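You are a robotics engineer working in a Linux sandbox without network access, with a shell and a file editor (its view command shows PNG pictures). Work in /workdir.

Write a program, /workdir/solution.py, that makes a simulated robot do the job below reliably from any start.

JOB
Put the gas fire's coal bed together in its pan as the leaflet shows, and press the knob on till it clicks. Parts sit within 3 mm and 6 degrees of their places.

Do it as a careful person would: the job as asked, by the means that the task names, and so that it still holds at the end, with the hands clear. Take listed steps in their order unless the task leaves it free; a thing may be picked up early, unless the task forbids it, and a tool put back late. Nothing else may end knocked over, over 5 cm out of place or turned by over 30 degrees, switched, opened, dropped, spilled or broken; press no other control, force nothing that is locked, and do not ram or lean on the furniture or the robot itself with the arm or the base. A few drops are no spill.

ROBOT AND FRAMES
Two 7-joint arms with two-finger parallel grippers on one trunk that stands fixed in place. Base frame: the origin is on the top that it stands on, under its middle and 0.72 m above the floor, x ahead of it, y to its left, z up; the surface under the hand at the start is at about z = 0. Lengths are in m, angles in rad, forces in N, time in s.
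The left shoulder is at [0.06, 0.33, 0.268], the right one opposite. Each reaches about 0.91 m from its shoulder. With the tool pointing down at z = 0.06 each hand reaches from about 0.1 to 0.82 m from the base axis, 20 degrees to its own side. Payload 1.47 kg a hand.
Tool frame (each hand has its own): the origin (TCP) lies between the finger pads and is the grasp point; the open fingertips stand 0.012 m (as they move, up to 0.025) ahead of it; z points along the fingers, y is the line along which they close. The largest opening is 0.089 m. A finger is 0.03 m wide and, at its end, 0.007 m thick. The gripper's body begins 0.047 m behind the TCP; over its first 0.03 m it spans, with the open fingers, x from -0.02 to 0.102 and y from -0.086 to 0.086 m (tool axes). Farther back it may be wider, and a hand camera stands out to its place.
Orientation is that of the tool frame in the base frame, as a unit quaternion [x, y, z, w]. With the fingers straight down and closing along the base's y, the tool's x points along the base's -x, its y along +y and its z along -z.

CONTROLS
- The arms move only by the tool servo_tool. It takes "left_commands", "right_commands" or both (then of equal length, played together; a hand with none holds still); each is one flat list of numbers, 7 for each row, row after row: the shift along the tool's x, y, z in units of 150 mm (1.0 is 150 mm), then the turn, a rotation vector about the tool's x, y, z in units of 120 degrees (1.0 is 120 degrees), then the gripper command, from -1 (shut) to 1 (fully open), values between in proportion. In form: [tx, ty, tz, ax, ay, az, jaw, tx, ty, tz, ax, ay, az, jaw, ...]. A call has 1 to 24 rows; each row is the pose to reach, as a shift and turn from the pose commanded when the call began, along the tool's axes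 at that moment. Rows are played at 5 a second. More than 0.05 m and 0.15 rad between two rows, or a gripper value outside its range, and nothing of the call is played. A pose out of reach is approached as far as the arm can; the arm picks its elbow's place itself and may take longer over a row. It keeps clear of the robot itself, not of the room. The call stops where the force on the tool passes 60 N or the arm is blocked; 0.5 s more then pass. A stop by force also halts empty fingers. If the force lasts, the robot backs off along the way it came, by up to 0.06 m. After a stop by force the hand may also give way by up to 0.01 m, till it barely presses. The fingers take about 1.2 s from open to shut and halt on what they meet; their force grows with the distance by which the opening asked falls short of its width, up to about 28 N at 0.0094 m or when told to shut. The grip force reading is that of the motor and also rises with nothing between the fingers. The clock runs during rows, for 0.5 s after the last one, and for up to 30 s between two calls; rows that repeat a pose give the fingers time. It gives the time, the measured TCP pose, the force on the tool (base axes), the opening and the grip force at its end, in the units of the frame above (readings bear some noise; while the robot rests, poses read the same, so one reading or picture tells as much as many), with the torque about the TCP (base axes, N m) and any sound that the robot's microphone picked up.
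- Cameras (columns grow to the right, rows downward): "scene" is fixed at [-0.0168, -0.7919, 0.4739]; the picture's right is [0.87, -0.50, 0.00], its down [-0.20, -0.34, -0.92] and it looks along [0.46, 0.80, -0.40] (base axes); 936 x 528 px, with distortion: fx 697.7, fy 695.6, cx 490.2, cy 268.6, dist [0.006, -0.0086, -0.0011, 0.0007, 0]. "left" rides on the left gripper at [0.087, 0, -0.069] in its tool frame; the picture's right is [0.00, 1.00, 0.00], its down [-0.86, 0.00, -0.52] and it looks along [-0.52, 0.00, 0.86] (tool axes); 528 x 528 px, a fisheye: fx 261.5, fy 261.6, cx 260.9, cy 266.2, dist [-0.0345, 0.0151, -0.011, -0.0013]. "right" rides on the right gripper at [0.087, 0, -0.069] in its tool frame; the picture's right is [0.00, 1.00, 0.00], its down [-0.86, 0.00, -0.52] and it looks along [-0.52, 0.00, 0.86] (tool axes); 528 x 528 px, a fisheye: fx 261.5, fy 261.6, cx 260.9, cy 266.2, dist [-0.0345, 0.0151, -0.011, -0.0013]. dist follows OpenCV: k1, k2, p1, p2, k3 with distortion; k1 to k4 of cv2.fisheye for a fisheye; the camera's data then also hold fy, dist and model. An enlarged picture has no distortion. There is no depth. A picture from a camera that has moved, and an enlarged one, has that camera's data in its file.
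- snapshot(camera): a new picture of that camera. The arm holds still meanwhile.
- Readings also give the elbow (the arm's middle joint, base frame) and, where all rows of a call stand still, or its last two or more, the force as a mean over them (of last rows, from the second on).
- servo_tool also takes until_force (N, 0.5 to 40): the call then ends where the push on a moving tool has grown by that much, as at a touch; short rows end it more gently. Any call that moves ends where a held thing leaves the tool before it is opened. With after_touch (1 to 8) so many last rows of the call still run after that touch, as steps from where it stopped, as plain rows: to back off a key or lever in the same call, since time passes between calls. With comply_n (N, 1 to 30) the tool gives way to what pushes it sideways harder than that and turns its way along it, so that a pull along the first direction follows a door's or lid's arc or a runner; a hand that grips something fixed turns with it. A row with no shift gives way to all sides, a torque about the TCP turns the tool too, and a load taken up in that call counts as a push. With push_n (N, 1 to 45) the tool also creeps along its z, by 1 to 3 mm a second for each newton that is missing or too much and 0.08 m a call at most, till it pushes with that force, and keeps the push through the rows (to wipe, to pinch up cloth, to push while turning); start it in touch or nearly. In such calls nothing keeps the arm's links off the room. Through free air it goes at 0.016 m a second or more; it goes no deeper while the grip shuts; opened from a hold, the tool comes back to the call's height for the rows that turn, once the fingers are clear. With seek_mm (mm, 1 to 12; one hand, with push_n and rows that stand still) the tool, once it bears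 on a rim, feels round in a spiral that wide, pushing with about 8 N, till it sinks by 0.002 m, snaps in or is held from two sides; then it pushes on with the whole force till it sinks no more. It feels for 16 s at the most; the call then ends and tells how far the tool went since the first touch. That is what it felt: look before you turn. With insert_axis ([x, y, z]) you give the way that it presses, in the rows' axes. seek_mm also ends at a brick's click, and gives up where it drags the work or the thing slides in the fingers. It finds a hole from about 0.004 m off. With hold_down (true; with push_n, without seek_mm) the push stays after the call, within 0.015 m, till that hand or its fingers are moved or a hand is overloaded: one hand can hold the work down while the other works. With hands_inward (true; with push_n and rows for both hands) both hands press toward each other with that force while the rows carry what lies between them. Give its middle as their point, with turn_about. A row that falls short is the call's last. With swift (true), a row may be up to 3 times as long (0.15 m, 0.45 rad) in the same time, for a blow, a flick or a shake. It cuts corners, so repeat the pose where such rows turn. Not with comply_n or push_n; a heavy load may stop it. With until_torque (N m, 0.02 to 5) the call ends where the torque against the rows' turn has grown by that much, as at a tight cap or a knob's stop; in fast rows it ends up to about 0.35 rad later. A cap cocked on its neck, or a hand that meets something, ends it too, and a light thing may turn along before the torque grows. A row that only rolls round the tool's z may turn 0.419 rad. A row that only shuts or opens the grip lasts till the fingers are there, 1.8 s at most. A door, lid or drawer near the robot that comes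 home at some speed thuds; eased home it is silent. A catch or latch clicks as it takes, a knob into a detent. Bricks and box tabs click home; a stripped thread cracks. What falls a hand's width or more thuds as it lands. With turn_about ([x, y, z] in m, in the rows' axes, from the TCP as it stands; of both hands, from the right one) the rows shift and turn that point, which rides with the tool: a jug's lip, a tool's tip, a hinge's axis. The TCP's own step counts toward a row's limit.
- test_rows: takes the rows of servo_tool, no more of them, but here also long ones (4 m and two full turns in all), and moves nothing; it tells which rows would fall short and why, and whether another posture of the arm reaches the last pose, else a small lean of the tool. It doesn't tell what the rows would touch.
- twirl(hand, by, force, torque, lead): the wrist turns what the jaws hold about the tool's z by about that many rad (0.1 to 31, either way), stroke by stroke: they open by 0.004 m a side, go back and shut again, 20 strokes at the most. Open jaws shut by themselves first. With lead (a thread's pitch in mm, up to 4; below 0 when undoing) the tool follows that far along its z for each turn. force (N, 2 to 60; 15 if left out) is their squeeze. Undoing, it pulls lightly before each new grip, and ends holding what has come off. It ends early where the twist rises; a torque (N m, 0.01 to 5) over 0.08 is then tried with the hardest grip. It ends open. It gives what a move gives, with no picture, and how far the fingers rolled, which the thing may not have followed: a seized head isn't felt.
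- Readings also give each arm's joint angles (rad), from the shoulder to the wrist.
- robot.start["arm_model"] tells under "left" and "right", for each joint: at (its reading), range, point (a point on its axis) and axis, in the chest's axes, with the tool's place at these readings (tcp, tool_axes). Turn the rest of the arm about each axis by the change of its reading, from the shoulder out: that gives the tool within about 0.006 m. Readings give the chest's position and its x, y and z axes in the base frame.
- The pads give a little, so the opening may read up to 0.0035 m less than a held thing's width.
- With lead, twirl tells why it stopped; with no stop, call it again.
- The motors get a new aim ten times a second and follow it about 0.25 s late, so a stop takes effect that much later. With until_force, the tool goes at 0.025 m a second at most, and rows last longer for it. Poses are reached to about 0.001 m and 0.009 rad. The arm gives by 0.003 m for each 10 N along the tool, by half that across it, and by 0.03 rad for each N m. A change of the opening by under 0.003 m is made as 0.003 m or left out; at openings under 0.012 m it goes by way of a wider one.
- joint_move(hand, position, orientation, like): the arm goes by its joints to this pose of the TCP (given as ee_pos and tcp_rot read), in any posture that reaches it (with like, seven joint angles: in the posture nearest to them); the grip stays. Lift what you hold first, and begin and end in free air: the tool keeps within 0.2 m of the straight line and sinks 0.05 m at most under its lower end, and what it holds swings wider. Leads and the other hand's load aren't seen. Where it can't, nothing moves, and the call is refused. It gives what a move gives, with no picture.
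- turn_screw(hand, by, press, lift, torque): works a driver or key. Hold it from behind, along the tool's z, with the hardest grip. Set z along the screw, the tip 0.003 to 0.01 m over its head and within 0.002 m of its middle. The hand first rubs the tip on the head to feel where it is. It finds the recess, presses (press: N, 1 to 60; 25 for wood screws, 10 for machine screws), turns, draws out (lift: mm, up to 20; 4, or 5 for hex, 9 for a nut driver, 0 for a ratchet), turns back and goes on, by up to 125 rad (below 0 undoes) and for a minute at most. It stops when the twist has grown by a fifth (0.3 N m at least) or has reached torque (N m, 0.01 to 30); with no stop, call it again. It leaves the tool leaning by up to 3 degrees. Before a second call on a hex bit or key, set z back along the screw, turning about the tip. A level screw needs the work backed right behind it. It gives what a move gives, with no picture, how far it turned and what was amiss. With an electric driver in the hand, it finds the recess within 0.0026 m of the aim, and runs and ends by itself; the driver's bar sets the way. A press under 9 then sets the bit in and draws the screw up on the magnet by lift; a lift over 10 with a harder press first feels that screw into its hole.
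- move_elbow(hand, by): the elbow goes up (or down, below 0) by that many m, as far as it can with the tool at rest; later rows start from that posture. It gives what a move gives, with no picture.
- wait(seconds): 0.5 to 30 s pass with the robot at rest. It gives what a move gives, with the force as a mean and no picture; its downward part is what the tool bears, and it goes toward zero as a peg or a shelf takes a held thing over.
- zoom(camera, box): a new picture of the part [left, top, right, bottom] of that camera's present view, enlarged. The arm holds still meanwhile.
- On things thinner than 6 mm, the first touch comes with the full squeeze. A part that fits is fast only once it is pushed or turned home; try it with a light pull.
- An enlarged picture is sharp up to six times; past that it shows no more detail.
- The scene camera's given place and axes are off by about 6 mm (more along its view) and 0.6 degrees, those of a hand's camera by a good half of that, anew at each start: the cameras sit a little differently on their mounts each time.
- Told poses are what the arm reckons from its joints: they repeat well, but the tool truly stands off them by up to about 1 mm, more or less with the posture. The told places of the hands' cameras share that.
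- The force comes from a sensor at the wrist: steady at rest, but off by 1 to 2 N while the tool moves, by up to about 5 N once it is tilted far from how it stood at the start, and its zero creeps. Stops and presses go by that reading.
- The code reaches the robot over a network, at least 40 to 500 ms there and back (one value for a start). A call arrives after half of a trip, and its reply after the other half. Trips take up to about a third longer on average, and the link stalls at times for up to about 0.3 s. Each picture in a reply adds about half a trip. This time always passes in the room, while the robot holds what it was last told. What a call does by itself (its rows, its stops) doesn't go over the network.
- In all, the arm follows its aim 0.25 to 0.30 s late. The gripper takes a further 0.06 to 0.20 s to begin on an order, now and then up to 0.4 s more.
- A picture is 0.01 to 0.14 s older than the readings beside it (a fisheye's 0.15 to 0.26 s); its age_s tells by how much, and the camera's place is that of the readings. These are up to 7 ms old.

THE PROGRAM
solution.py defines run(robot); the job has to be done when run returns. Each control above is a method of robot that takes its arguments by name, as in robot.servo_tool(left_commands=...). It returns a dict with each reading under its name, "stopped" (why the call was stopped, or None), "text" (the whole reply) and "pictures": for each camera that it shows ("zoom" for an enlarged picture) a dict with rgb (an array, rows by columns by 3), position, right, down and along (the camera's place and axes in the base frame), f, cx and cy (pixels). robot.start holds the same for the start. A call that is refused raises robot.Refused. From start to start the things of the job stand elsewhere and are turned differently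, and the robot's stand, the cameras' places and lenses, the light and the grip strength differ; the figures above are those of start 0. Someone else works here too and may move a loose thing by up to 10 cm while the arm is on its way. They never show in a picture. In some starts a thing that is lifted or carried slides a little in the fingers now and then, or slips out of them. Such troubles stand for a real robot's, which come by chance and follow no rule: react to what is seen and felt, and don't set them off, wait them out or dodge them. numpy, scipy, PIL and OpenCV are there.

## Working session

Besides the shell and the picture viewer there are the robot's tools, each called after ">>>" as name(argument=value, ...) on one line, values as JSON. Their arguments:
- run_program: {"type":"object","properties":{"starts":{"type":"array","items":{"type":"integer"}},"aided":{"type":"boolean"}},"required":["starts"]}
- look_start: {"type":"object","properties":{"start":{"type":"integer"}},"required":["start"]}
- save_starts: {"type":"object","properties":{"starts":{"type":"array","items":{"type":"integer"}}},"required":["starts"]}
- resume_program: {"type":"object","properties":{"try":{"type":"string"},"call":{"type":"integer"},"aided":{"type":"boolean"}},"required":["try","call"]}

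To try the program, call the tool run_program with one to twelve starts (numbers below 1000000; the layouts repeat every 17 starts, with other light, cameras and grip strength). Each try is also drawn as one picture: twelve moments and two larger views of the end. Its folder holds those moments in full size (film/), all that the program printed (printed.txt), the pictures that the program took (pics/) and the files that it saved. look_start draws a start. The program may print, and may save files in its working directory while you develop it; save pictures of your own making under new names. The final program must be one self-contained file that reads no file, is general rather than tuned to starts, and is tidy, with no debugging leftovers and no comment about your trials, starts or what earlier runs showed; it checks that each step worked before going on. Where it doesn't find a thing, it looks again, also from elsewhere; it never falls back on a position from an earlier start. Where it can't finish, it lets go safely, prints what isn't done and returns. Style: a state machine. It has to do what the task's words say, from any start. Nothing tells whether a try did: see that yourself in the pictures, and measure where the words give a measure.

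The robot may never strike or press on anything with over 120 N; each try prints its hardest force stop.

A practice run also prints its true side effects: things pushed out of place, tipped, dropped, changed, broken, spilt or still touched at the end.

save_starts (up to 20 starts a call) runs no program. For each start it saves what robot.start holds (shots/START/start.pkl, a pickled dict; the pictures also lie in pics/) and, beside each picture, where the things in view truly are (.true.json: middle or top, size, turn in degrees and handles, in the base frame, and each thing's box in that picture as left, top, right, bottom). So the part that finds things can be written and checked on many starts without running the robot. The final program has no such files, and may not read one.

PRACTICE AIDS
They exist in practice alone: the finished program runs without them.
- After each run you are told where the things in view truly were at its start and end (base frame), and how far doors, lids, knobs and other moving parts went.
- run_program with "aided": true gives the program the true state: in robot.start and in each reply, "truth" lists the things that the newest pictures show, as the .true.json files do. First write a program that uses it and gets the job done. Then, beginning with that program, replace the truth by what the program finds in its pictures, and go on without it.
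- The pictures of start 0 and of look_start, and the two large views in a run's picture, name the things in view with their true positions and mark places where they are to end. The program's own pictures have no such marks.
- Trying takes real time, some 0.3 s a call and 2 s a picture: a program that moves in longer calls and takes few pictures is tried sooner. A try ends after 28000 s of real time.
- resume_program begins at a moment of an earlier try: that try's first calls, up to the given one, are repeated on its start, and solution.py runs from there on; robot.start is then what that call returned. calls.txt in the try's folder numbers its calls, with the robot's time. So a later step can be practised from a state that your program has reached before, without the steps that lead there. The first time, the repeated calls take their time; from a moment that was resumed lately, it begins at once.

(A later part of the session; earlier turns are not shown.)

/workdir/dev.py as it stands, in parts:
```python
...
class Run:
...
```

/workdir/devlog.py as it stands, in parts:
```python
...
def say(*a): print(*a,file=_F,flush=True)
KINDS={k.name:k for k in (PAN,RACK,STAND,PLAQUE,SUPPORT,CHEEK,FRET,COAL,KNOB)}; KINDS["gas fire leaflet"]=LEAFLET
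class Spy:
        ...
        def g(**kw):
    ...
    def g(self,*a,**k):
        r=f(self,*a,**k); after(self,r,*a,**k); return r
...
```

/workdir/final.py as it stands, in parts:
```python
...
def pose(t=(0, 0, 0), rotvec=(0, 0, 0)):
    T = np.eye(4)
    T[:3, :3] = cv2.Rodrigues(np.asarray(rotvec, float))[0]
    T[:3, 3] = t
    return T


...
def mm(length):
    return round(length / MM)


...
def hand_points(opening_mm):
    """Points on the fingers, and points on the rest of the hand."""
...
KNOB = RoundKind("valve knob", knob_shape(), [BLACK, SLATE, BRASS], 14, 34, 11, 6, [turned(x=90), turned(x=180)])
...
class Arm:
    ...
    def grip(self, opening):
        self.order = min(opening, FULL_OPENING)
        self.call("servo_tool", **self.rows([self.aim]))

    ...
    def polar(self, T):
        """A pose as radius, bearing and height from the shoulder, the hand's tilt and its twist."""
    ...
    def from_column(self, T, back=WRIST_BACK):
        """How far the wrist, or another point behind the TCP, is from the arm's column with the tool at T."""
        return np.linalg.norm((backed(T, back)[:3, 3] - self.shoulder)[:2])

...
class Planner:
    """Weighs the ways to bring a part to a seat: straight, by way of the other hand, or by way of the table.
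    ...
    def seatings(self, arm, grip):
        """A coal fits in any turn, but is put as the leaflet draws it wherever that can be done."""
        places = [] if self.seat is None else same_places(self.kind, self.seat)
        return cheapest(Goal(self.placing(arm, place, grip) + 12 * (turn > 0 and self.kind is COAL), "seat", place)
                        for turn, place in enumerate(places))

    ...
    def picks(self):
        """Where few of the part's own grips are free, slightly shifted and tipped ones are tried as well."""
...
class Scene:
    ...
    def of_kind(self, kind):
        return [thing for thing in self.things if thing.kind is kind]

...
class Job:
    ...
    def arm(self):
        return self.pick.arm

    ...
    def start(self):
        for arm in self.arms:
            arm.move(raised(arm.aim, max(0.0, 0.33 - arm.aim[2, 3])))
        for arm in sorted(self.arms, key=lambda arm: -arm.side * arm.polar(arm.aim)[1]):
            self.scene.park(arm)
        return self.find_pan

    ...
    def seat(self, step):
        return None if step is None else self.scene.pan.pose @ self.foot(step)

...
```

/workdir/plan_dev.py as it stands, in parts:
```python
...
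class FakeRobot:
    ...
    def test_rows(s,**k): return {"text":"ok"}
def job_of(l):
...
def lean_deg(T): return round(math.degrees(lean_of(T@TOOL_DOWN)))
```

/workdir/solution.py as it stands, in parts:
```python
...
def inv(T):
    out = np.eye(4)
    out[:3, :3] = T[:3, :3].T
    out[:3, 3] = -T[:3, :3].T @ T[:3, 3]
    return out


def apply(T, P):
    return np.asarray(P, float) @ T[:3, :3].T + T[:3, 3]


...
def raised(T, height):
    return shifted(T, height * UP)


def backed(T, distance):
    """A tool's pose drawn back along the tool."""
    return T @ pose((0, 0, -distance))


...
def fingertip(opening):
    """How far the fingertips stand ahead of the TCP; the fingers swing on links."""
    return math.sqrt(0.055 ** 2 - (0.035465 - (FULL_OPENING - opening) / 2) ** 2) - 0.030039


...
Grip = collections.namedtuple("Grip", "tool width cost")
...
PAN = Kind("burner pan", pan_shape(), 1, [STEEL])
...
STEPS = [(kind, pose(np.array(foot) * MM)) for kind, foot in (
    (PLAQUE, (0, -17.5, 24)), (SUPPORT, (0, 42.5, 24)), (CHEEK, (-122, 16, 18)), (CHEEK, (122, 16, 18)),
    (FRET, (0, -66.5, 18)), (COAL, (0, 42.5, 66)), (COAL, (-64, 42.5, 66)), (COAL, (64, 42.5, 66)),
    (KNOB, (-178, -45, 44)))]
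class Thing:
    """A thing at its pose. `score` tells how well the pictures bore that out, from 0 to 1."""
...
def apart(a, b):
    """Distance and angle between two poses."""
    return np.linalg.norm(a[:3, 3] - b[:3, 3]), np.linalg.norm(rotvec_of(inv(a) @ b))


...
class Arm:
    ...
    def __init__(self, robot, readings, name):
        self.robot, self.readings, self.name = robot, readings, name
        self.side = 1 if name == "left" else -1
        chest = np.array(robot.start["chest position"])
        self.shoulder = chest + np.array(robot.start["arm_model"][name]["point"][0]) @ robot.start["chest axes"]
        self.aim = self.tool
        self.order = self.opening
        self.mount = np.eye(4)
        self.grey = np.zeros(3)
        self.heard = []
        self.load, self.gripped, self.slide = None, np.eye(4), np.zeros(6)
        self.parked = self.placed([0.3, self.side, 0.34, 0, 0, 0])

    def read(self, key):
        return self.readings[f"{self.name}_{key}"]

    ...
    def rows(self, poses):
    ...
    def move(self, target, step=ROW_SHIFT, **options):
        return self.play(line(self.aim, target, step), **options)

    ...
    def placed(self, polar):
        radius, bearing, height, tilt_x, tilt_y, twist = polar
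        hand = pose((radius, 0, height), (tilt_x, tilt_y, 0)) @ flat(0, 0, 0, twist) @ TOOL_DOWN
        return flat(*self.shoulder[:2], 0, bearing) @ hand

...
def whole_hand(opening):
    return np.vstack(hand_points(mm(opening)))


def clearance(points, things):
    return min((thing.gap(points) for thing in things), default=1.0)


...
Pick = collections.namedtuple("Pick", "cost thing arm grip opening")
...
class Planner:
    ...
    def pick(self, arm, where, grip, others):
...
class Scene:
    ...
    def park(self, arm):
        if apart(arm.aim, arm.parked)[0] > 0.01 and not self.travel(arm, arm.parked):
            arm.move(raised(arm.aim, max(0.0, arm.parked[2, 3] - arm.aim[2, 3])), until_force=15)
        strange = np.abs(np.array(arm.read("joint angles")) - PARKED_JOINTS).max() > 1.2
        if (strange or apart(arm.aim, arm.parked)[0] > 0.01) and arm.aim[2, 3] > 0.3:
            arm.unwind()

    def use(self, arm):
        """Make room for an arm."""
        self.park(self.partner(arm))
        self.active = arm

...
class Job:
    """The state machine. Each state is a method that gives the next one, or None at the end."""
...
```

>>> run_program(starts=[128,131,147,148,149,150,151,152], aided=true)

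```text
start 128: the program ran to its end; ended at 1144 s after 856 calls; force stops 0; side effects: none; picture: runs/027_start128/film.png
truly, at the start (base frame, m): burner pan middle [0.295, 0.32, 0.027], turned -66.0 degrees; burner plaque middle [0.164, 0.521, 0.011], turned 13.0 degrees; coal support middle [0.091, 0.615, 0.023], turned -12.0 degrees; moulded coal middle [0.422, 0.108, 0.019], turned -66.0 degrees; moulded coal middle [0.452, 0.021, 0.019], turned -12.0 degrees; moulded coal middle [0.542, -0.074, 0.019], turned 100.0 degrees; side cheek middle [0.144, -0.073, 0.056], turned -97.0 degrees; side cheek middle [0.137, -0.133, 0.056], turned -97.0 degrees; brass fret middle [0.361, -0.019, 0.042], turned -70.0 degrees; valve knob middle [0.111, 0.416, 0.009], turned -153.0 degrees; fret stand middle [0.361, -0.019, 0.009], turned -70.0 degrees; verandah post middle [0.166, 0.885, 0.077], turned -77.0 degrees; short pine tree middle [0.242, 0.887, 0.073], turned -77.0 degrees; verandah post middle [0.15, 0.954, 0.077], turned -77.0 degrees; gas fire leaflet middle [0.529, 0.353, 0.13], turned -79.0 degrees; fretwork beam middle [0.087, 0.939, 0.028], turned -77.0 degrees
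truly, at the end (base frame, m): burner pan middle [0.295, 0.32, 0.027], turned -66.0 degrees; burner plaque middle [0.291, 0.284, 0.035], turned -66.0 degrees; coal support middle [0.345, 0.31, 0.047], turned 114.0 degrees; moulded coal middle [0.344, 0.309, 0.085], turned -63.0 degrees; moulded coal middle [0.371, 0.252, 0.085], turned -66.0 degrees; moulded coal middle [0.318, 0.368, 0.085], turned -65.0 degrees; side cheek middle [0.272, 0.41, 0.066], turned -66.0 degrees; side cheek middle [0.372, 0.188, 0.066], turned -66.0 degrees; brass fret middle [0.246, 0.265, 0.052], turned -66.0 degrees; valve knob middle [0.193, 0.436, 0.053], turned -91.0 degrees; cedar slat middle [0.416, -0.565, 0.074], turned -77.0 degrees; cedar slat middle [0.459, -0.555, 0.074], turned -77.0 degrees; cedar slat middle [0.503, -0.545, 0.074], turned -77.0 degrees; short pine tree middle [0.242, 0.887, 0.073], turned -77.0 degrees; verandah post middle [0.166, 0.885, 0.077], turned -77.0 degrees; cedar slat middle [0.547, -0.535, 0.074], turned -77.0 degrees
The coal bed is laid and the knob has clicked on.

start 131: the program ran to its end; ended at 1186 s after 657 calls; force stops 0; side effects: none; picture: runs/027_start131/film.png
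truly, at the start (base frame, m): burner pan middle [0.335, 0.28, 0.02], turned -99.0 degrees; burner plaque middle [0.248, 0.502, 0.004], turned 6.0 degrees; coal support middle [0.266, 0.573, 0.016], turned 1.0 degrees; moulded coal middle [0.473, 0.027, 0.012], turned -79.0 degrees; moulded coal middle [0.437, -0.044, 0.012], turned 9.0 degrees; moulded coal middle [0.482, -0.123, 0.012], turned 32.0 degrees; side cheek middle [0.122, -0.158, 0.049], turned -83.0 degrees; side cheek middle [0.129, -0.217, 0.049], turned -83.0 degrees; brass fret middle [0.358, -0.111, 0.035], turned -81.0 degrees; valve knob middle [0.103, 0.409, 0.002], turned 158.0 degrees; verandah post middle [0.292, 0.857, 0.07], turned -86.0 degrees; fretwork beam middle [0.221, 0.922, 0.021], turned -86.0 degrees; verandah post middle [0.286, 0.927, 0.07], turned -86.0 degrees; fret stand middle [0.358, -0.111, 0.002], turned -81.0 degrees; short pine tree middle [0.367, 0.847, 0.066], turned -86.0 degrees; post rack middle [0.296, 0.927, 0.004], turned -86.0 degrees
truly, at the end (base frame, m): burner pan middle [0.335, 0.279, 0.02], turned -99.0 degrees; burner plaque middle [0.313, 0.252, 0.028], turned -99.0 degrees; coal support middle [0.372, 0.244, 0.04], turned -99.0 degrees; moulded coal middle [0.364, 0.18, 0.078], turned -97.0 degrees; moulded coal middle [0.373, 0.245, 0.078], turned -96.0 degrees; moulded coal middle [0.382, 0.308, 0.078], turned -98.0 degrees; side cheek middle [0.364, 0.368, 0.059], turned -99.0 degrees; side cheek middle [0.328, 0.127, 0.059], turned -98.0 degrees; brass fret middle [0.265, 0.26, 0.045], turned -99.0 degrees; valve knob middle [0.313, 0.433, 0.046], turned 137.0 degrees; cedar slat middle [0.326, -0.615, 0.067], turned -86.0 degrees; cedar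 slat middle [0.371, -0.611, 0.067], turned -86.0 degrees; cedar slat middle [0.416, -0.608, 0.067], turned -86.0 degrees; cedar slat middle [0.461, -0.605, 0.067], turned -86.0 degrees; slat rack middle [0.416, -0.608, 0.005], turned -86.0 degrees; verandah post middle [0.292, 0.857, 0.07], turned -86.0 degrees
The coal bed is laid and the knob has clicked on.

start 147: the program ran to its end; ended at 871 s after 599 calls; force stops 0; side effects: none; picture: runs/027_start147/film.png
truly, at the start (base frame, m): burner pan middle [0.38, 0.182, 0.02], turned -87.0 degrees; burner plaque middle [0.297, 0.425, 0.004], turned -6.0 degrees; coal support middle [0.256, 0.527, 0.016], turned 1.0 degrees; moulded coal middle [0.48, -0.079, 0.012], turned -98.0 degrees; moulded coal middle [0.421, -0.147, 0.012], turned -10.0 degrees; moulded coal middle [0.505, -0.243, 0.012], turned 38.0 degrees; side cheek middle [0.089, -0.1, 0.049], turned -87.0 degrees; side cheek middle [0.092, -0.16, 0.049], turned -87.0 degrees; brass fret middle [0.346, -0.146, 0.035], turned -96.0 degrees; valve knob middle [0.235, 0.245, 0.002], turned 179.0 degrees; fret stand middle [0.346, -0.146, 0.002], turned -96.0 degrees; gas fire leaflet middle [0.619, 0.167, 0.124], turned -95.0 degrees
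truly, at the end (base frame, m): burner pan middle [0.38, 0.182, 0.02], turned -87.0 degrees; burner plaque middle [0.364, 0.151, 0.028], turned -87.0 degrees; coal support middle [0.424, 0.154, 0.04], turned -87.0 degrees; moulded coal middle [0.48, -0.079, 0.012], turned -98.0 degrees; moulded coal middle [0.421, -0.147, 0.012], turned -10.0 degrees; moulded coal middle [0.505, -0.243, 0.012], turned 38.0 degrees; side cheek middle [0.263, -0.014, -0.002], turned -105.0 degrees; side cheek middle [0.391, 0.275, 0.059], turned -88.0 degrees; brass fret middle [0.346, -0.146, 0.035], turned -96.0 degrees; valve knob middle [0.235, 0.245, 0.002], turned 179.0 degrees; cedar slat middle [0.211, -0.675, 0.068], turned -96.0 degrees; cedar slat middle [0.256, -0.68, 0.068], turned -96.0 degrees; cedar slat middle [0.301, -0.685, 0.068], turned -96.0 degrees; cedar slat middle [0.346, -0.69, 0.068], turned -96.0 degrees; cedar slat middle [0.39, -0.695, 0.068], turned -96.0 degrees; slat rack middle [0.301, -0.685, 0.005], turned -96.0 degrees
Not finished: there is no way to take the side cheek to its place. Not in place: side cheek, brass fret, moulded coal, moulded coal, moulded coal, valve knob. The knob has not clicked on.

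start 148: the program ran to its end; ended at 1588 s after 1056 calls; force stops 0; side effects: none; picture: runs/027_start148/film.png
truly, at the start (base frame, m): burner pan middle [0.335, 0.28, 0.02], turned -99.0 degrees; burner plaque middle [0.248, 0.502, 0.004], turned 6.0 degrees; coal support middle [0.266, 0.573, 0.016], turned 1.0 degrees; moulded coal middle [0.473, 0.027, 0.012], turned -79.0 degrees; moulded coal middle [0.437, -0.044, 0.012], turned 9.0 degrees; moulded coal middle [0.482, -0.123, 0.012], turned 32.0 degrees; side cheek middle [0.122, -0.158, 0.049], turned -83.0 degrees; side cheek middle [0.129, -0.217, 0.049], turned -83.0 degrees; brass fret middle [0.358, -0.111, 0.035], turned -81.0 degrees; valve knob middle [0.103, 0.409, 0.002], turned 158.0 degrees; verandah post middle [0.292, 0.857, 0.07], turned -86.0 degrees; fretwork beam middle [0.221, 0.922, 0.021], turned -86.0 degrees; verandah post middle [0.286, 0.927, 0.07], turned -86.0 degrees; fret stand middle [0.358, -0.111, 0.002], turned -81.0 degrees; short pine tree middle [0.367, 0.847, 0.066], turned -86.0 degrees; gas fire leaflet middle [0.571, 0.293, 0.123], turned -86.0 degrees
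truly, at the end (base frame, m): burner pan middle [0.335, 0.28, 0.02], turned -99.0 degrees; burner plaque middle [0.313, 0.253, 0.028], turned -99.0 degrees; coal support middle [0.372, 0.244, 0.04], turned -99.0 degrees; moulded coal middle [0.362, 0.182, 0.078], turned -94.0 degrees; moulded coal middle [0.372, 0.245, 0.078], turned -98.0 degrees; moulded coal middle [0.382, 0.308, 0.078], turned -98.0 degrees; side cheek middle [0.364, 0.369, 0.059], turned -99.0 degrees; side cheek middle [0.328, 0.128, 0.059], turned -99.0 degrees; brass fret middle [0.265, 0.261, 0.045], turned -99.0 degrees; valve knob middle [0.313, 0.433, 0.046], turned -55.0 degrees; cedar slat middle [0.326, -0.615, 0.067], turned -86.0 degrees; cedar slat middle [0.371, -0.611, 0.067], turned -86.0 degrees; cedar slat middle [0.416, -0.608, 0.067], turned -86.0 degrees; cedar slat middle [0.461, -0.605, 0.067], turned -86.0 degrees; slat rack middle [0.416, -0.608, 0.005], turned -86.0 degrees; verandah post middle [0.292, 0.857, 0.07], turned -86.0 degrees
The coal bed is laid and the knob has clicked on.

start 149: the program ran to its end; ended at 1489 s after 841 calls; force stops 0; side effects: none; picture: runs/027_start149/film.png
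truly, at the start (base frame, m): burner pan middle [0.347, 0.287, 0.019], turned -85.0 degrees; burner plaque middle [0.259, 0.529, 0.003], turned 3.0 degrees; coal support middle [0.358, 0.668, 0.015], turned 5.0 degrees; moulded coal middle [0.545, 0.064, 0.011], turned -105.0 degrees; moulded coal middle [0.564, -0.015, 0.011], turned -30.0 degrees; moulded coal middle [0.537, -0.113, 0.011], turned 91.0 degrees; side cheek middle [0.15, -0.052, 0.048], turned -55.0 degrees; side cheek middle [0.184, -0.101, 0.048], turned -55.0 degrees; brass fret middle [0.412, -0.059, 0.035], turned -86.0 degrees; valve knob middle [0.155, 0.34, 0.001], turned -180.0 degrees; fret stand middle [0.412, -0.059, 0.001], turned -86.0 degrees; gas fire leaflet middle [0.576, 0.358, 0.123], turned -89.0 degrees; verandah post middle [0.369, 0.888, 0.069], turned -88.0 degrees; short pine tree middle [0.444, 0.877, 0.066], turned -88.0 degrees; verandah post middle [0.366, 0.958, 0.069], turned -88.0 degrees; fretwork beam middle [0.301, 0.956, 0.02], turned -88.0 degrees
truly, at the end (base frame, m): burner pan middle [0.347, 0.287, 0.019], turned -85.0 degrees; burner plaque middle [0.332, 0.255, 0.027], turned -85.0 degrees; coal support middle [0.391, 0.261, 0.039], turned -85.0 degrees; moulded coal middle [0.39, 0.261, 0.077], turned -84.0 degrees; moulded coal middle [0.385, 0.325, 0.077], turned -82.0 degrees; moulded coal middle [0.396, 0.198, 0.077], turned -82.0 degrees; side cheek middle [0.376, 0.136, 0.058], turned -85.0 degrees; side cheek middle [0.354, 0.38, 0.058], turned -85.0 degrees; brass fret middle [0.284, 0.25, 0.045], turned -85.0 degrees; valve knob middle [0.155, 0.34, 0.001], turned -180.0 degrees; cedar slat middle [0.356, -0.584, 0.067], turned -88.0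 degrees; cedar slat middle [0.401, -0.582, 0.067], turned -88.0 degrees; cedar slat middle [0.446, -0.58, 0.067], turned -88.0 degrees; cedar slat middle [0.491, -0.578, 0.067], turned -88.0 degrees; slat rack middle [0.446, -0.58, 0.004], turned -88.0 degrees; cedar slat middle [0.536, -0.576, 0.067], turned -88.0 degrees
Not finished: there is no way to take the valve knob to its place. Not in place: valve knob. The knob has not clicked on.

start 150: the program ran to its end; ended at 1737 s after 797 calls; force stops 0; side effects: none; picture: runs/027_start150/film.png
truly, at the start (base frame, m): burner pan middle [0.426, 0.06, 0.028], turned -87.0 degrees; burner plaque middle [0.305, 0.298, 0.012], turned -10.0 degrees; coal support middle [0.278, 0.416, 0.024], turned -21.0 degrees; moulded coal middle [0.523, -0.199, 0.02], turned -96.0 degrees; moulded coal middle [0.469, -0.266, 0.02], turned -24.0 degrees; moulded coal middle [0.566, -0.329, 0.02], turned 48.0 degrees; side cheek middle [0.259, -0.352, 0.057], turned -101.0 degrees; side cheek middle [0.248, -0.411, 0.057], turned -101.0 degrees; brass fret middle [0.387, -0.271, 0.044], turned -95.0 degrees; valve knob middle [0.229, 0.164, 0.01], turned 153.0 degrees; fret stand middle [0.387, -0.271, 0.01], turned -95.0 degrees; gas fire leaflet middle [0.646, 0.042, 0.132], turned -94.0 degrees; cheek rack middle [0.253, -0.381, 0.01], turned -101.0 degrees
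truly, at the end (base frame, m): burner pan middle [0.426, 0.06, 0.028], turned -87.0 degrees; burner plaque middle [0.41, 0.029, 0.036], turned -87.0 degrees; coal support middle [0.47, 0.033, 0.048], turned -87.0 degrees; moulded coal middle [0.523, -0.199, 0.02], turned -96.0 degrees; moulded coal middle [0.531, -0.267, 0.02], turned -42.0 degrees; moulded coal middle [0.566, -0.329, 0.02], turned 48.0 degrees; side cheek middle [0.437, 0.152, 0.067], turned -87.0 degrees; side cheek middle [0.457, -0.293, 0.006], turned 17.0 degrees; brass fret middle [0.372, -0.269, 0.044], turned -97.0 degrees; valve knob middle [0.229, 0.164, 0.01], turned 153.0 degrees; cedar slat middle [0.274, -0.803, 0.076], turned -94.0 degrees; verandah post middle [0.452, 0.658, 0.078], turned -94.0 degrees; cedar slat middle [0.319, -0.807, 0.076], turned -94.0 degrees; cedar slat middle [0.364, -0.81, 0.076], turned -94.0 degrees; fretwork beam middle [0.392, 0.732, 0.029], turned -94.0 degrees; verandah post middle [0.457, 0.728, 0.078], turned -96.0 degrees
Not finished: the side cheek was not found again. Not in place: side cheek, brass fret, moulded coal, moulded coal, moulded coal, valve knob. The knob has not clicked on.

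start 151: the program ran to its end; ended at 1156 s after 644 calls; force stops 0; side effects: none; picture: runs/027_start151/film.png
truly, at the start (base frame, m): burner pan middle [0.347, 0.107, 0.025], turned -91.0 degrees; burner plaque middle [0.283, 0.363, 0.009], turned 2.0 degrees; coal support middle [0.356, 0.472, 0.021], turned 3.0 degrees; moulded coal middle [0.478, -0.108, 0.017], turned -103.0 degrees; moulded coal middle [0.575, -0.159, 0.017], turned -49.0 degrees; moulded coal middle [0.473, -0.312, 0.017], turned 83.0 degrees; side cheek middle [0.313, -0.384, 0.054], turned -87.0 degrees; side cheek middle [0.316, -0.444, 0.054], turned -87.0 degrees; brass fret middle [0.359, -0.214, 0.041], turned -94.0 degrees; valve knob middle [0.212, 0.231, 0.007], turned -177.0 degrees; fret stand middle [0.359, -0.214, 0.007], turned -94.0 degrees; gas fire leaflet middle [0.608, 0.158, 0.129], turned -94.0 degrees; cheek rack middle [0.315, -0.414, 0.007], turned -87.0 degrees
truly, at the end (base frame, m): burner pan middle [0.346, 0.107, 0.025], turned -90.0 degrees; burner plaque middle [0.328, 0.077, 0.033], turned -91.0 degrees; coal support middle [0.389, 0.076, 0.045], turned -90.0 degrees; moulded coal middle [0.388, 0.077, 0.083], turned -88.0 degrees; moulded coal middle [0.388, 0.14, 0.083], turned -90.0 degrees; moulded coal middle [0.388, 0.012, 0.083], turned -95.0 degrees; side cheek middle [0.363, 0.199, 0.064], turned -90.0 degrees; side cheek middle [0.361, -0.045, 0.064], turned -90.0 degrees; brass fret middle [0.28, 0.077, 0.051], turned -91.0 degrees; valve knob middle [0.303, 0.255, 0.051], turned -168.0 degrees; cedar slat middle [0.256, -0.775, 0.073], turned -93.0 degrees; cedar slat middle [0.301, -0.777, 0.073],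 turned -93.0 degrees; verandah post middle [0.41, 0.689, 0.075], turned -93.0 degrees; cedar slat middle [0.346, -0.78, 0.073], turned -93.0 degrees; verandah post middle [0.414, 0.759, 0.075], turned -93.0 degrees; cedar slat middle [0.391, -0.782, 0.073], turned -93.0 degrees
The coal bed is laid and the knob has clicked on.

start 152: the program ran to its end; ended at 567 s after 294 calls; force stops 0; side effects: none; picture: runs/027_start152/film.png
truly, at the start (base frame, m): burner pan middle [0.38, 0.289, 0.02], turned -97.0 degrees; burner plaque middle [0.28, 0.535, 0.004], turned -4.0 degrees; coal support middle [0.304, 0.664, 0.016], turned 35.0 degrees; moulded coal middle [0.497, 0.058, 0.013], turned -83.0 degrees; moulded coal middle [0.501, -0.008, 0.013], turned 2.0 degrees; moulded coal middle [0.506, -0.098, 0.013], turned 81.0 degrees; side cheek middle [0.209, -0.028, 0.049], turned -120.0 degrees; side cheek middle [0.179, -0.08, 0.049], turned -120.0 degrees; brass fret middle [0.379, -0.07, 0.036], turned -90.0 degrees; valve knob middle [0.217, 0.306, 0.002], turned -140.0 degrees; fret stand middle [0.379, -0.07, 0.002], turned -90.0 degrees; gas fire leaflet middle [0.624, 0.332, 0.124], turned -90.0 degrees; cheek rack middle [0.194, -0.054, 0.002], turned -120.0 degrees; short pine tree middle [0.472, 0.871, 0.067], turned -90.0 degrees; verandah post middle [0.397, 0.886, 0.07], turned -90.0 degrees
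truly, at the end (base frame, m): burner pan middle [0.38, 0.289, 0.02], turned -97.0 degrees; burner plaque middle [0.359, 0.261, 0.028], turned -97.0 degrees; coal support middle [0.418, 0.254, 0.04], turned -97.0 degrees; moulded coal middle [0.497, 0.058, 0.013], turned -83.0 degrees; moulded coal middle [0.501, -0.008, 0.013], turned 2.0 degrees; moulded coal middle [0.506, -0.098, 0.013], turned 81.0 degrees; side cheek middle [0.406, 0.378, 0.059], turned -97.0 degrees; side cheek middle [0.25, 0.043, -0.002], turned -82.0 degrees; brass fret middle [0.379, -0.07, 0.036], turned -91.0 degrees; valve knob middle [0.217, 0.306, 0.002], turned -140.0 degrees; cedar slat middle [0.323, -0.584, 0.068], turned -90.0 degrees; cedar slat middle [0.368, -0.584, 0.068], turned -90.0 degrees; cedar slat middle [0.413, -0.584, 0.068], turned -90.0 degrees; cedar slat middle [0.458, -0.584, 0.068], turned -90.0 degrees; slat rack middle [0.413, -0.584, 0.005], turned -90.0 degrees; cedar slat middle [0.503, -0.584, 0.068], turned -90.0 degrees
Not finished: there is no way to take the side cheek to its place. Not in place: side cheek, brass fret, moulded coal, moulded coal, moulded coal, valve knob. The knob has not clicked on.
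```

```bash
cd /workdir && python rep.py 027 > /tmp/r27.txt; grep -E "^==|DROP" /tmp/r27.txt | sed 's/.*| DROP/   /; s/ at .*//' | cut -c1-250 | tr '\n' ' ' | sed 's/== /\n/g; s/  */ /g'; echo; python t34.py 027_start147 027_start149 027_start152 | cut -c1-330; tail -25 runs/027_start149/dev.txt | cut -c1-200 | uniq -f 3 | tail -8
```

```text
027_start128 END ok calls 856 pics 161 t 1144 cpu 213 {'grasp': 14, 'insert': 13, 'lost': 3, 'look_again': 3, 'locate': 2, 'set_down': 2, 'press': 1} side cheek row 6 of 15 valve knob row 7 of 11 
027_start131 END ok calls 657 pics 130 t 1186 cpu 230 {'grasp': 11, 'insert': 9, 'lost': 2, 'look_again': 2, 'hand_over': 1, 'press': 1} side cheek row 2 of 14 moulded coal row 4 of 21 
027_start147 END there is no way to take the side cheek to its place calls 599 pics 107 t 871 cpu 366 {'grasp': 5, 'insert': 6, 'lost': 2, 'look_again': 2} side cheek row 5 of 19 side cheek row 7 of 25 
027_start148 END ok calls 1056 pics 203 t 1588 cpu 299 {'grasp': 15, 'insert': 12, 'lost': 4, 'look_again': 5, 'locate': 2, 'hand_over': 2, 'set_down': 2, 'press': 1} side cheek row 2 of 14 brass fret row 4 of 17 moulded coal row 2 of 11 valve knob row 7 of 12 
027_start149 END there is no way to take the valve knob to its place calls 841 pics 168 t 1452 cpu 330 {'grasp': 14, 'insert': 9, 'lost': 4, 'look_again': 4, 'locate': 2, 'set_down': 2} coal support row 2 of 21 side cheek row 3 of 9 brass fret row 2 of 16 moulded coal row 3 of 34 
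027_start150 END the side cheek was not found again calls 797 pics 177 t 1736 cpu 1078 {'grasp': 5, 'insert': 3, 'lost': 2, 'look_again': 2} coal support row 7 of 18 side cheek row 8 of 18 
027_start151 END ok calls 644 pics 127 t 1156 cpu 187 {'grasp': 12, 'insert': 10, 'lost': 3, 'look_again': 3, 'press': 1} burner plaque row 7 of 20 brass fret row 3 of 15 valve knob row 8 of 39 
027_start152 END there is no way to take the side cheek to its place calls 294 pics 62 t 567 cpu 145 {'grasp': 4, 'insert': 3, 'lost': 1, 'look_again': 1} side cheek row 8 of 13 
027_start149 valve knob [ 0.155  0.341 -0.   ] 0 picks 13 {'reach': 200} [(0.0072, 'burner pan', 'left', 25, 0.034), (0.0047, 'column', 'left', 45, 0.034), (0.0039, 'column', 'left', 35, 0.034), (0.0035, 'column', 'left', 25, 0.034), (0.0033, 'column', 'right', 45, 0.034)]
   moves [('left', np.float64(8.5), 'table', np.float64(42.2)), ('left', np.float64(12.5), 'table', np.float64(42.2)), ('left', np.float64(14.9), 'table', np.float64(42.3))] near [(0.015, 'column'), (0.083, 'burner pan')]
027_start152 side cheek [ 0.249  0.044 -0.004] 90 picks 0 {'reach': 98} [(-0.0076, 'cheek rack', 'right', 0, 0.069), (-0.0076, 'cheek rack', 'right', 0, 0.069), (-0.0076, 'cheek rack', 'left', 0, 0.069), (-0.0082, 'cheek rack', 'right', 0, 0.056), (-0.0082, 'cheek rack', 'right', 0, 0.056)]
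   moves [] near [(0.006, 'cheek rack'), (0.026, 'burner pan')]
      test_rows 836 left hand would fall short: row 10 (row 10: the arm would meet the robot's body; short by 0.028 m and 0.0 rad; another posture of the arm reaches the last pose)
      test_rows 837 left hand would fall short: row 10, 11, 12 (row 10: the arm would meet the robot's body; short by 0.019 m and 0.0 rad; another posture of the arm reaches the la
      test_rows 838 left hand would fall short: row 9, 10 (row 9: the arm would meet the robot's body; short by 0.069 m and 0.0 rad; another posture of the arm reaches the last pos
      test_rows 839 right hand would fall short: row 12, 13, 14, 15, 16, 17, 18, 19, 20, 21 (row 12: the arm would meet the other arm; short by 0.074 m and 0.052 rad; another postu
      test_rows 840 right hand would fall short: row 12, 13, 14, 15, 16, 17, 18, 19, 20, 21 (row 12: the arm would meet the other arm; short by 0.098 m and 0.07 rad; another postur
      test_rows 841 right hand would fall short: row 8, 9, 10, 11, 12, 13, 14, 15, 16, 17, 18, 19, 20, 21 (row 8: the arm would meet the other arm; short by 0.04 m and 0.035 rad; a
finish valve knob call 841 t 1452 cpu 330
END there is no way to take the valve knob to its place calls 841 pics 168 t 1452 cpu 330 elbows {'left': (0.283, 214), 'right': (0.346, 720)} {'grasp': 14, 'insert': 9, 'lost': 4, 'look_again': 4, 'l
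```

```bash
cd /workdir && awk '/^check moulded coal/{buf=""} {buf=buf"\n"$0} END{print buf}' runs/027_start149/dev.txt | sed 's/ would fall short//; s/; another.*//; s/the arm would meet//; s/  */ /g' | cut -c1-130 | head -24; grep -h "CHOSE valve" runs/0{19,20}_start115/dev.txt runs/027_start{128,131,148}/dev.txt; cat > t37.py <<'E'
from plan_dev import *
for d in sys.argv[1:]:
    R=Run(d); l=[l for l in R.log if l['tag'].startswith('check moulded')][-1]; job,sc,cur=job_of(l)
    k=sc.of_kind(KNOB)[0]; print(d,k.middle,[a.shoulder for a in job.arms][0])
    P=Planner(sc,k,job.seat(8))
    for p in P.picks[:14]:
        T=k.pose@p.grip.tool; g=P.seatings(p.arm,p.grip)
        print(' ',p.arm.name,round(p.cost,1),lean_deg(T),p.arm.polar(T)[3:],round(p.arm.from_column(T),3),round(p.opening,3),[round(float(x.cost),1) for x in g[:1]])
E
python t37.py 027_start149 020_start115; python -c "
import pickle,glob,numpy as np
s=pickle.load(open(sorted(glob.glob('shots/*/start.pkl'))[0],'rb')); m=s['arm_model']['left']
for k,v in m.items(): print(k,np.round(v,3).tolist())"
```

```text
check moulded coal call 805 t 1432 cpu 291
 pan True 0.63 err [-1.9 -0.2 0.9] tilt 0/0 dyaw 0
 sits True moulded coal 0.73 [-0.8 -0.8 -0.3] 0.0 deg err [-1.1 -0.4 1.1] tilt 0/0 dyaw -2
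 test_rows 810 left hand: row 13 (row 13: the robot's body; short by 0.031 m and 0.0 rad
 test_rows 811 left hand: row 14 (row 14: the robot's body; short by 0.038 m and 0.0 rad
 test_rows 812 left hand: row 10 (row 10: the robot's body; short by 0.044 m and 0.0 rad
 test_rows 813 left hand: row 9 (row 9: the robot's body; short by 0.029 m and 0.0 rad
 test_rows 814 left hand: row 10, 11, 12 (row 10: the robot's body; short by 0.012 m and 0.0 rad
 test_rows 815 left hand: row 5, 6, 7, 8 (row 5: the robot's body; short by 0.011 m and 0.0 rad
 test_rows 816 left hand: row 9, 10 (row 9: the robot's body; short by 0.069 m and 0.0 rad
 test_rows 817 left hand: row 11, 12 (row 11: the robot's body; short by 0.063 m and 0.0 rad
 test_rows 818 left hand: row 13, 14 (row 13: the robot's body; short by 0.053 m and 0.0 rad
 test_rows 819 left hand: row 9, 10 (row 9: the robot's body; short by 0.05 m and 0.0 rad
 test_rows 823 right hand: row 7, 8, 9, 10, 11, 12, 13, 14, 15, 16, 17, 18, 19, 20, 21, 22 (row 7: the other arm; short by 0.042 m
 test_rows 824 left hand: row 10 (row 10: the robot's body; short by 0.029 m and 0.0 rad
 test_rows 825 left hand: row 9 (row 9: the robot's body; short by 0.037 m and 0.0 rad
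 test_rows 826 left hand: row 11 (row 11: the robot's body; short by 0.042 m and 0.0 rad
 test_rows 827 left hand: row 10 (row 10: the robot's body; short by 0.028 m and 0.0 rad
 test_rows 828 left hand: row 10, 11, 12 (row 10: the robot's body; short by 0.019 m and 0.0 rad
 test_rows 829 left hand: row 9, 10 (row 9: the robot's body; short by 0.069 m and 0.0 rad
 test_rows 830 right hand: row 12, 13, 14, 15, 16, 17, 18, 19, 20, 21 (row 12: the other arm; short by 0.074 m and 0.052 rad
 test_rows 831 right hand: row 12, 13, 14, 15, 16, 17, 18, 19, 20, 21 (row 12: the other arm; short by 0.098 m and 0.07 rad
 test_rows 832 right hand: row 8, 9, 10, 11, 12, 13, 14, 15, 16, 17, 18, 19, 20, 21 (row 8: the other arm; short by 0.04 m and 0.0
CHOSE valve knob left step 8 cost 10.6 lean 25 width 0.034 open 0.054
CHOSE valve knob left step 8 cost 10.5 lean 25 width 0.034 open 0.054
CHOSE valve knob left step 8 cost 7.2 lean 35 width 0.034 open 0.054
CHOSE valve knob left step 8 cost 12.2 lean 60 width 0.034 open 0.054
CHOSE valve knob left step 8 cost 1.9 lean 15 width 0.034 open 0.054
CHOSE valve knob left step 8 cost 1.6 lean 15 width 0.034 open 0.054
CHOSE valve knob left step 8 cost 3.7 lean 35 width 0.034 open 0.054
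CHOSE valve knob left step 8 cost 3.8 lean 35 width 0.034 open 0.054
CHOSE valve knob left step 8 cost 3.1 lean 30 width 0.034 open 0.054
CHOSE valve knob left step 8 cost 3.2 lean 30 width 0.034 open 0.054
027_start149 [ 0.155  0.341 -0.   ] [0.06  0.33  0.268]
  left 8.5 25 [-0.194  0.391  0.459] 0.201 0.054 [0.9]
  left 12.5 35 [-0.388  0.472  0.687] 0.231 0.042 [0.8]
  left 14.9 45 [-0.489  0.614 -2.469] 0.265 0.054 [0.9]
  right 15.2 45 [ 0.374 -0.69   0.497] 0.519 0.042 []
  right 15.2 45 [ 0.543 -0.568  0.763] 0.555 0.042 []
  left 15.8 45 [-0.621  0.481 -2.23 ] 0.251 0.054 [0.9]
  left 16.6 45 [-0.775  0.127 -1.734] 0.213 0.042 [0.9]
  left 16.8 45 [0.735 0.278 1.932] 0.229 0.042 [0.9]
  left 16.9 35 [ 0.576  0.203 -1.233] 0.197 0.042 [0.8]
  left 17.0 45 [-0.719  0.317 -1.986] 0.234 0.042 [0.9]
  left 17.0 25 [-0.283  0.332  0.705] 0.193 0.042 [0.9]
  left 17.7 45 [0.645 0.448 2.179] 0.248 0.042 [0.9]
  right 18.9 35 [ 0.29  -0.537 -2.646] 0.548 0.042 [10.3]
020_start115 [0.155 0.34  0.001] [0.06  0.33  0.268]
  left 8.3 25 [-0.153  0.409  0.358] 0.204 0.054 [0.9]
  left 13.2 25 [-0.247  0.359  0.603] 0.197 0.054 [0.9]
  left 14.1 45 [-0.57   0.541 -2.33 ] 0.257 0.054 [0.9]
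  right 14.3 45 [ 0.287 -0.731  0.374] 0.506 0.042 []
  right 15.2 45 [ 0.469 -0.63   0.64 ] 0.536 0.042 []
  left 15.6 45 [0.76  0.2   1.828] 0.221 0.042 [0.9]
  left 16.5 45 [-0.683  0.388 -2.088] 0.241 0.042 [0.9]
  left 16.5 45 [-0.757  0.208 -1.839] 0.222 0.042 [0.9]
  left 17.3 45 [0.687 0.381 2.077] 0.24 0.042 [0.9]
at [1.156, -0.654, -0.482, 2.207, -0.287, 1.533, -2.369]
range [[-3.054, 3.054], [-2.025, 2.059], [-3.054, 3.054], [-0.052, 3.159], [-3.054, 3.054], [-1.658, 3.107], [-3.054, 3.054]]
point [[0.06, 0.33, 0.0], [0.06, 0.33, 0.0], [-0.012, 0.493, 0.232], [0.025, 0.469, 0.261], [0.288, 0.244, 0.322], [0.288, 0.244, 0.322], [0.342, 0.191, 0.225]]
axis [[0.0, 0.0, -1.0], [0.915, 0.403, 0.0], [0.245, -0.557, -0.794], [0.662, 0.694, -0.282], [-0.715, 0.698, 0.038], [0.699, 0.715, 0.0], [0.0, -0.0, 1.0]]Traceback (most recent call last):
  File "<string>", line 4, in <module>
    for k,v in m.items(): print(k,np.round(v,3).tolist())
                                  ~~~~~~~~^^^^^
    return _wrapfunc(a, 'round', decimals=decimals, out=out)
    return _wrapit(obj, method, *args, **kwds)
    result = getattr(arr, method)(*args, **kwds)
numpy._core._exceptions._UFuncOutputCastingError: Cannot cast ufunc 'multiply' output from dtype('float64') to dtype('bool') with casting rule 'same_kind'
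```

```bash
cd /workdir && cat src/[a-h]_*.py > solution.py && cat >> solution.py <<'E'

def run(robot):
    import pickle
    st=pickle.loads(bytes.fromhex("START0"))
    for k,v in st.items(): robot.start.setdefault(k,v)
    job=Job(robot); arm=job.arms[0]; out=[]; rng=np.random.default_rng(0)
    arm.move(raised(arm.aim,0.1)); job.scene.park(arm); job.scene.park(job.arms[1])
    while len(out)<900:
        a=rng.uniform(0,6.283); tilt=rng.uniform(0,1.0)
        p=np.array([rng.uniform(0.075,0.2),rng.uniform(-1.3,1.3),rng.choice([0.01,0.01,rng.uniform(0,0.2)]),tilt*math.cos(a),tilt*math.sin(a),rng.uniform(-2.7,2.7)])
        T=arm.placed(p)
        if arm.from_column(T)<0.14 or clearance(apply(T,whole_hand(0.05)),job.scene.robot_parts)<-0.005: continue
        s=arm.polar(arm.aim); q=p.copy(); q[0],q[2]=0.3,0.2; r=p.copy(); r[0]=0.26; arm.order=rng.choice([0.042,0.054,0.088])
        poses=[arm.placed(x) for x in (s+(q-s)/3,s+2*(q-s)/3,q,r,(r+p)/2,p)]
        out.append((p,T,arm.order,robot.test_rows(**arm.rows(poses))["text"]))
    pickle.dump(out,open("body.pkl","wb"))
E
python - <<'E'
import pickle,glob
s=pickle.load(open(sorted(glob.glob('/workdir/shots/*/start.pkl'))[0],'rb'))
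t=open('/workdir/solution.py').read().replace("START0",pickle.dumps({k:s[k] for k in('arm_model','chest position','chest axes')}).hex()); open('/workdir/solution.py','w').write(t)
E
```

```text
(no output)
```

>>> run_program(starts=[149], aided=true)

```text
start 149: the program ran to its end; ended at 225 s after 908 calls; force stops 0; side effects: none; picture: runs/028_start149/film.png
truly, at the start (base frame, m): burner pan middle [0.347, 0.287, 0.019], turned -85.0 degrees; burner plaque middle [0.259, 0.529, 0.003], turned 3.0 degrees; coal support middle [0.358, 0.668, 0.015], turned 5.0 degrees; moulded coal middle [0.545, 0.064, 0.011], turned -105.0 degrees; moulded coal middle [0.564, -0.015, 0.011], turned -30.0 degrees; moulded coal middle [0.537, -0.113, 0.011], turned 91.0 degrees; side cheek middle [0.15, -0.052, 0.048], turned -55.0 degrees; side cheek middle [0.184, -0.101, 0.048], turned -55.0 degrees; brass fret middle [0.412, -0.059, 0.035], turned -86.0 degrees; valve knob middle [0.155, 0.34, 0.001], turned -180.0 degrees; fret stand middle [0.412, -0.059, 0.001], turned -86.0 degrees; gas fire leaflet middle [0.576, 0.358, 0.123], turned -89.0 degrees; verandah post middle [0.369, 0.888, 0.069], turned -88.0 degrees; short pine tree middle [0.444, 0.877, 0.066], turned -88.0 degrees; verandah post middle [0.366, 0.958, 0.069], turned -88.0 degrees; fretwork beam middle [0.301, 0.956, 0.02], turned -88.0 degrees
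truly, at the end (base frame, m): burner pan middle [0.347, 0.287, 0.019], turned -85.0 degrees; burner plaque middle [0.259, 0.529, 0.003], turned 3.0 degrees; coal support middle [0.358, 0.668, 0.015], turned 5.0 degrees; moulded coal middle [0.545, 0.064, 0.011], turned -105.0 degrees; moulded coal middle [0.564, -0.015, 0.011], turned -30.0 degrees; moulded coal middle [0.537, -0.113, 0.011], turned 91.0 degrees; side cheek middle [0.15, -0.052, 0.048], turned -55.0 degrees; side cheek middle [0.184, -0.101, 0.048], turned -55.0 degrees; brass fret middle [0.412, -0.059, 0.035], turned -86.0 degrees; valve knob middle [0.155, 0.34, 0.001], turned -180.0 degrees; cedar slat middle [0.356, -0.584, 0.067], turned -88.0 degrees; cedar slat middle [0.401, -0.582, 0.067], turned -88.0 degrees; cedar slat middle [0.446, -0.58, 0.067], turned -88.0 degrees; cedar slat middle [0.491, -0.578, 0.067], turned -88.0 degrees; slat rack middle [0.446, -0.58, 0.004], turned -88.0 degrees; cedar slat middle [0.536, -0.576, 0.067], turned -88.0 degrees
```

```bash
cd /workdir && cat > t38.py <<'E'
from plan_dev import *
import re,collections
D=pickle.load(open('runs/028_start149/body.pkl','rb'))
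def lab(t):
    m=re.search(r'\(row (\d+): ([^;]*);',t)
    return ('ok',0) if not m else (m.group(2)[-22:],int(m.group(1)))
print(collections.Counter(lab(d[3]) for d in D))
D=[d for d in D if lab(d[3])[0]=='ok' or 'body' in lab(d[3])[0] and lab(d[3])[1]>4]
y=np.array([lab(d[3])[0]=='ok' for d in D]); T=np.array([d[1] for d in D]); op=np.array([d[2] for d in D])
def dist(c,r=0,k=0):
    out=[]
    for s in (1,-1):
        p=T[:,:3,:3]@(np.array(c)*(1,s,1))+T[:,:3,3]+T[:,:3,1]*s*k*op[:,None]/2; out.append(np.linalg.norm(p[:,:2]-(0.06,0.33),axis=1))
    return np.minimum(*out)
C=[((x,yy,z),k) for x in np.arange(-0.04,0.121,0.01) for yy in np.arange(0,0.081,0.01) for z in np.arange(-0.3,0.031,0.01) for k in (0,1)]
M=np.array([dist(c,0,k) for c,k in C]); thr=M[:,y].min(1); hit=M<thr[:,None]; left=~y
for _ in range(6):
    j=(hit&left).sum(1).argmax(); print(np.round(C[j][0],3),C[j][1],round(thr[j],4),(hit[j]&left).sum(),'of',left.sum()); left&=~hit[j]
E
python t38.py
```

```text
Counter({('ok', 0): 545, (" meet the robot's body", 6): 235, ('(1 is at the shoulder)', 6): 95, (" meet the robot's body", 4): 12, (" meet the robot's body", 5): 12, (" meet the robot's body", 3): 1})
[ 0.01  0.04 -0.08] 0 0.1118 104 of 247
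[0.   0.02 0.03] 1 0.0607 26 of 143
[ 0.02  0.   -0.16] 0 0.1479 13 of 117
[ 0.    0.08 -0.06] 0 0.0778 11 of 104
[-0.01  0.   -0.21] 0 0.1395 8 of 93
[0.02 0.06 0.  ] 0 0.0637 8 of 85
```

```bash
cd /workdir && cat >> t38.py <<'E'
print('soft')
left=~y; good=y.copy()
for _ in range(5):
    thr=np.sort(M[:,good],axis=1)[:,3]; hit=M<thr[:,None]
    j=(hit&left).sum(1).argmax(); print(np.round(C[j][0],3),C[j][1],round(thr[j],4),(hit[j]&left).sum(),'of',left.sum()); left&=~hit[j]; good&=~hit[j]
def parts(t,o):
    f,b=hand_points(mm(o)); P=np.linalg.norm(apply(t,np.vstack([f,b]))[:,:2]-(0.06,0.33),axis=1); n=len(f)
    return [P[:n].min(),P[n:n+105].min(),P[n+105:n+126].min(),P[n+126:].min()]
F=np.array([parts(t,o) for t,o in zip(T,op)]); print('ok mins',np.sort(F[y],axis=0)[[0,3,10,30]].round(3).tolist())
m=F.min(1)
for lo in np.arange(0.04,0.13,0.01): s=(m>lo)&(m<lo+0.01); print(round(lo,2),(s&y).sum(),(s&~y).sum(),end=' | ')
print()
for i in np.flatnonzero(~y&(m>0.085))[:8]: print(D[i][0].round(2),F[i].round(3),re.search('short by [^;]*',D[i][3]).group(0))
print([d[3] for d in pickle.load(open('runs/028_start149/body.pkl','rb')) if 'shoulder)' in d[3]][:1])
E
python t38.py | tail -17 | cut -c1-330
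```

```text
soft
[ 0.01  0.04 -0.09] 0 0.118 118 of 247
[0.01 0.02 0.02] 1 0.0727 37 of 129
[-0.04  0.01 -0.18] 0 0.1152 19 of 92
[ 0.02  0.   -0.19] 0 0.1555 14 of 73
[0.01 0.05 0.03] 0 0.0679 8 of 59
ok mins [[0.057, 0.061, 0.056, 0.084], [0.062, 0.071, 0.068, 0.093], [0.066, 0.074, 0.081, 0.1], [0.075, 0.082, 0.099, 0.109]]
0.04 0 44 | 0.05 3 46 | 0.06 19 53 | 0.07 37 43 | 0.08 62 26 | 0.09 72 16 | 0.1 69 7 | 0.11 65 2 | 0.12 78 1 | 
[ 0.16  0.49  0.08  0.68 -0.08  1.2 ] [0.091 0.097 0.154 0.127] short by 0.003 m and 0.0 rad
[ 0.19 -0.1   0.01 -0.72 -0.68  0.16] [0.149 0.086 0.195 0.089] short by 0.011 m and 0.0 rad
[ 0.17 -1.07  0.01 -0.05  0.04  2.02] [0.105 0.101 0.139 0.121] short by 0.021 m and 0.0 rad
[ 0.19 -1.13  0.01 -0.52 -0.39 -0.94] [0.109 0.094 0.172 0.099] short by 0.024 m and 0.0 rad
[ 0.13  0.83  0.01  0.64  0.64 -1.48] [0.087 0.111 0.171 0.198] short by 0.004 m and 0.0 rad
[ 0.18 -0.17  0.01 -0.24  0.    2.39] [0.126 0.111 0.118 0.131] short by 0.008 m and 0.0 rad
[ 0.15 -1.26  0.03 -0.35 -0.11  0.59] [0.113 0.094 0.188 0.095] short by 0.031 m and 0.0 rad
[ 0.16  0.94  0.01  0.04 -0.04 -0.52] [0.119 0.096 0.193 0.094] short by 0.034 m and 0.0 rad
['left hand would fall short: row 6 (row 6: joint 4 at its end (1 is at the shoulder); short by 0.033 m and 0.0 rad; another posture of the arm reaches the last pose)']
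```

```bash
cd /workdir && cat > mkresume.py <<'E'
# usage: mkresume.py RUN CALL body.py  -> solution.py that restores the logged scene, then runs body's go(job)
import pickle,glob,sys,numpy as np
d,n,body=sys.argv[1],int(sys.argv[2]),sys.argv[3]
s=pickle.load(open(sorted(glob.glob('/workdir/shots/*/start.pkl'))[0],'rb'))
log=pickle.load(open('runs/%s/log.pkl'%d,'rb')); l=[l for l in log if l['n']<=n][-1]
data=dict(start={k:s[k] for k in('arm_model','chest position','chest axes')},l={k:l[k] for k in('st','things','mounts','table','ground','on_table','tag')})
src=''.join(open(f).read() for f in sorted(glob.glob('src/[a-h]_*.py')))+open('devlog.py').read()
src+='''
_DATA=_pickle.loads(bytes.fromhex("%s")); _run=run
def _restore(job):
    l=_DATA["l"]; sc=job.scene; names={k.name:k for k in KINDS.values()}
    for name,T,seated,moving in l["things"]:
        t=Thing(names[name],T); sc.things.append(t)
        if t.kind is PAN: sc.pan=t
        if seated or (moving and l["tag"].startswith("check")): sc.seated.append(t)
        if moving: job.pick=Pick(0,t,job.arms[0],None,0)
    for t in sc.seated: job.placed[min((i for i in range(9) if STEPS[i][0] is t.kind),key=lambda i:apart(sc.pan.pose@STEPS[i][1],t.pose)[0])]=t
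    sc.table,sc.ground,sc.on_table=l["table"],l["ground"],l["on_table"]
    for a in job.arms: a.mount=l["mounts"][a.name]
    return go(job)
def run(robot):
    for k,v in {**_DATA["l"]["st"],**_DATA["start"]}.items(): robot.start.setdefault(k,v)
    Job.start=_restore; _run(robot)
'''%pickle.dumps(data).hex()+open(body).read()
open('solution.py','w').write(src)
E
cat > body1.py <<'E'
def go(job):
    import re
    sc=job.scene; k=sc.of_kind(KNOB)[0]; P=Planner(sc,k,job.seat(8)); arm=job.arms[0]; sc.use(arm); out=[]
    def ask(*legs):
        t=job.robot.r.test_rows(**arm.rows([p for l in legs for p in l]))["text"]; m=re.search(r'\(row (\d+): ([^;]*); short by ([0-9.]+)',t)
        return "ok" if not m else m.group(1)+m.group(2)[-5:]+m.group(3)
    for tilt in (25,35,45,55):
      for az in range(-90,91,15):
        for tw in range(-150,151,15):
            a=math.radians(az); pol=arm.polar(pose(k.middle)); pol[3:]=(-math.radians(tilt)*math.sin(a),math.radians(tilt)*math.cos(a),math.radians(tw))
            T=arm.placed(pol); T=backed(T,fingertip(0.034)-0.006)
            if abs(T[2,1])>0.15: continue
            T=raised(T,max(0,sc.table+0.004-apply(T,hand_points(42)[0])[:,2].min()))
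            if clearance(apply(T,whole_hand(0.042)),P.others)<0: continue
            arm.order=0.042; q=pol.copy(); q[0],q[2]=0.3,0.2; s=arm.polar(arm.aim); pre=[arm.placed((s+q)/2),arm.placed(q),backed(T,0.07),backed(T,0.03),T]
            say(tilt,az,tw,"%.3f"%(clearance(apply(T,whole_hand(0.042)),sc.robot_parts)),"%.1f"%P.pick(arm,k.pose,Grip(inv(k.pose)@T,0.034,0),P.others).cost,ask(pre),ask(pre,[raised(T,0.029)]),ask(pre,[backed(T,0.04)]))
    return job.report
E
python mkresume.py 027_start149 809 body1.py
```

```text
(no output)
```

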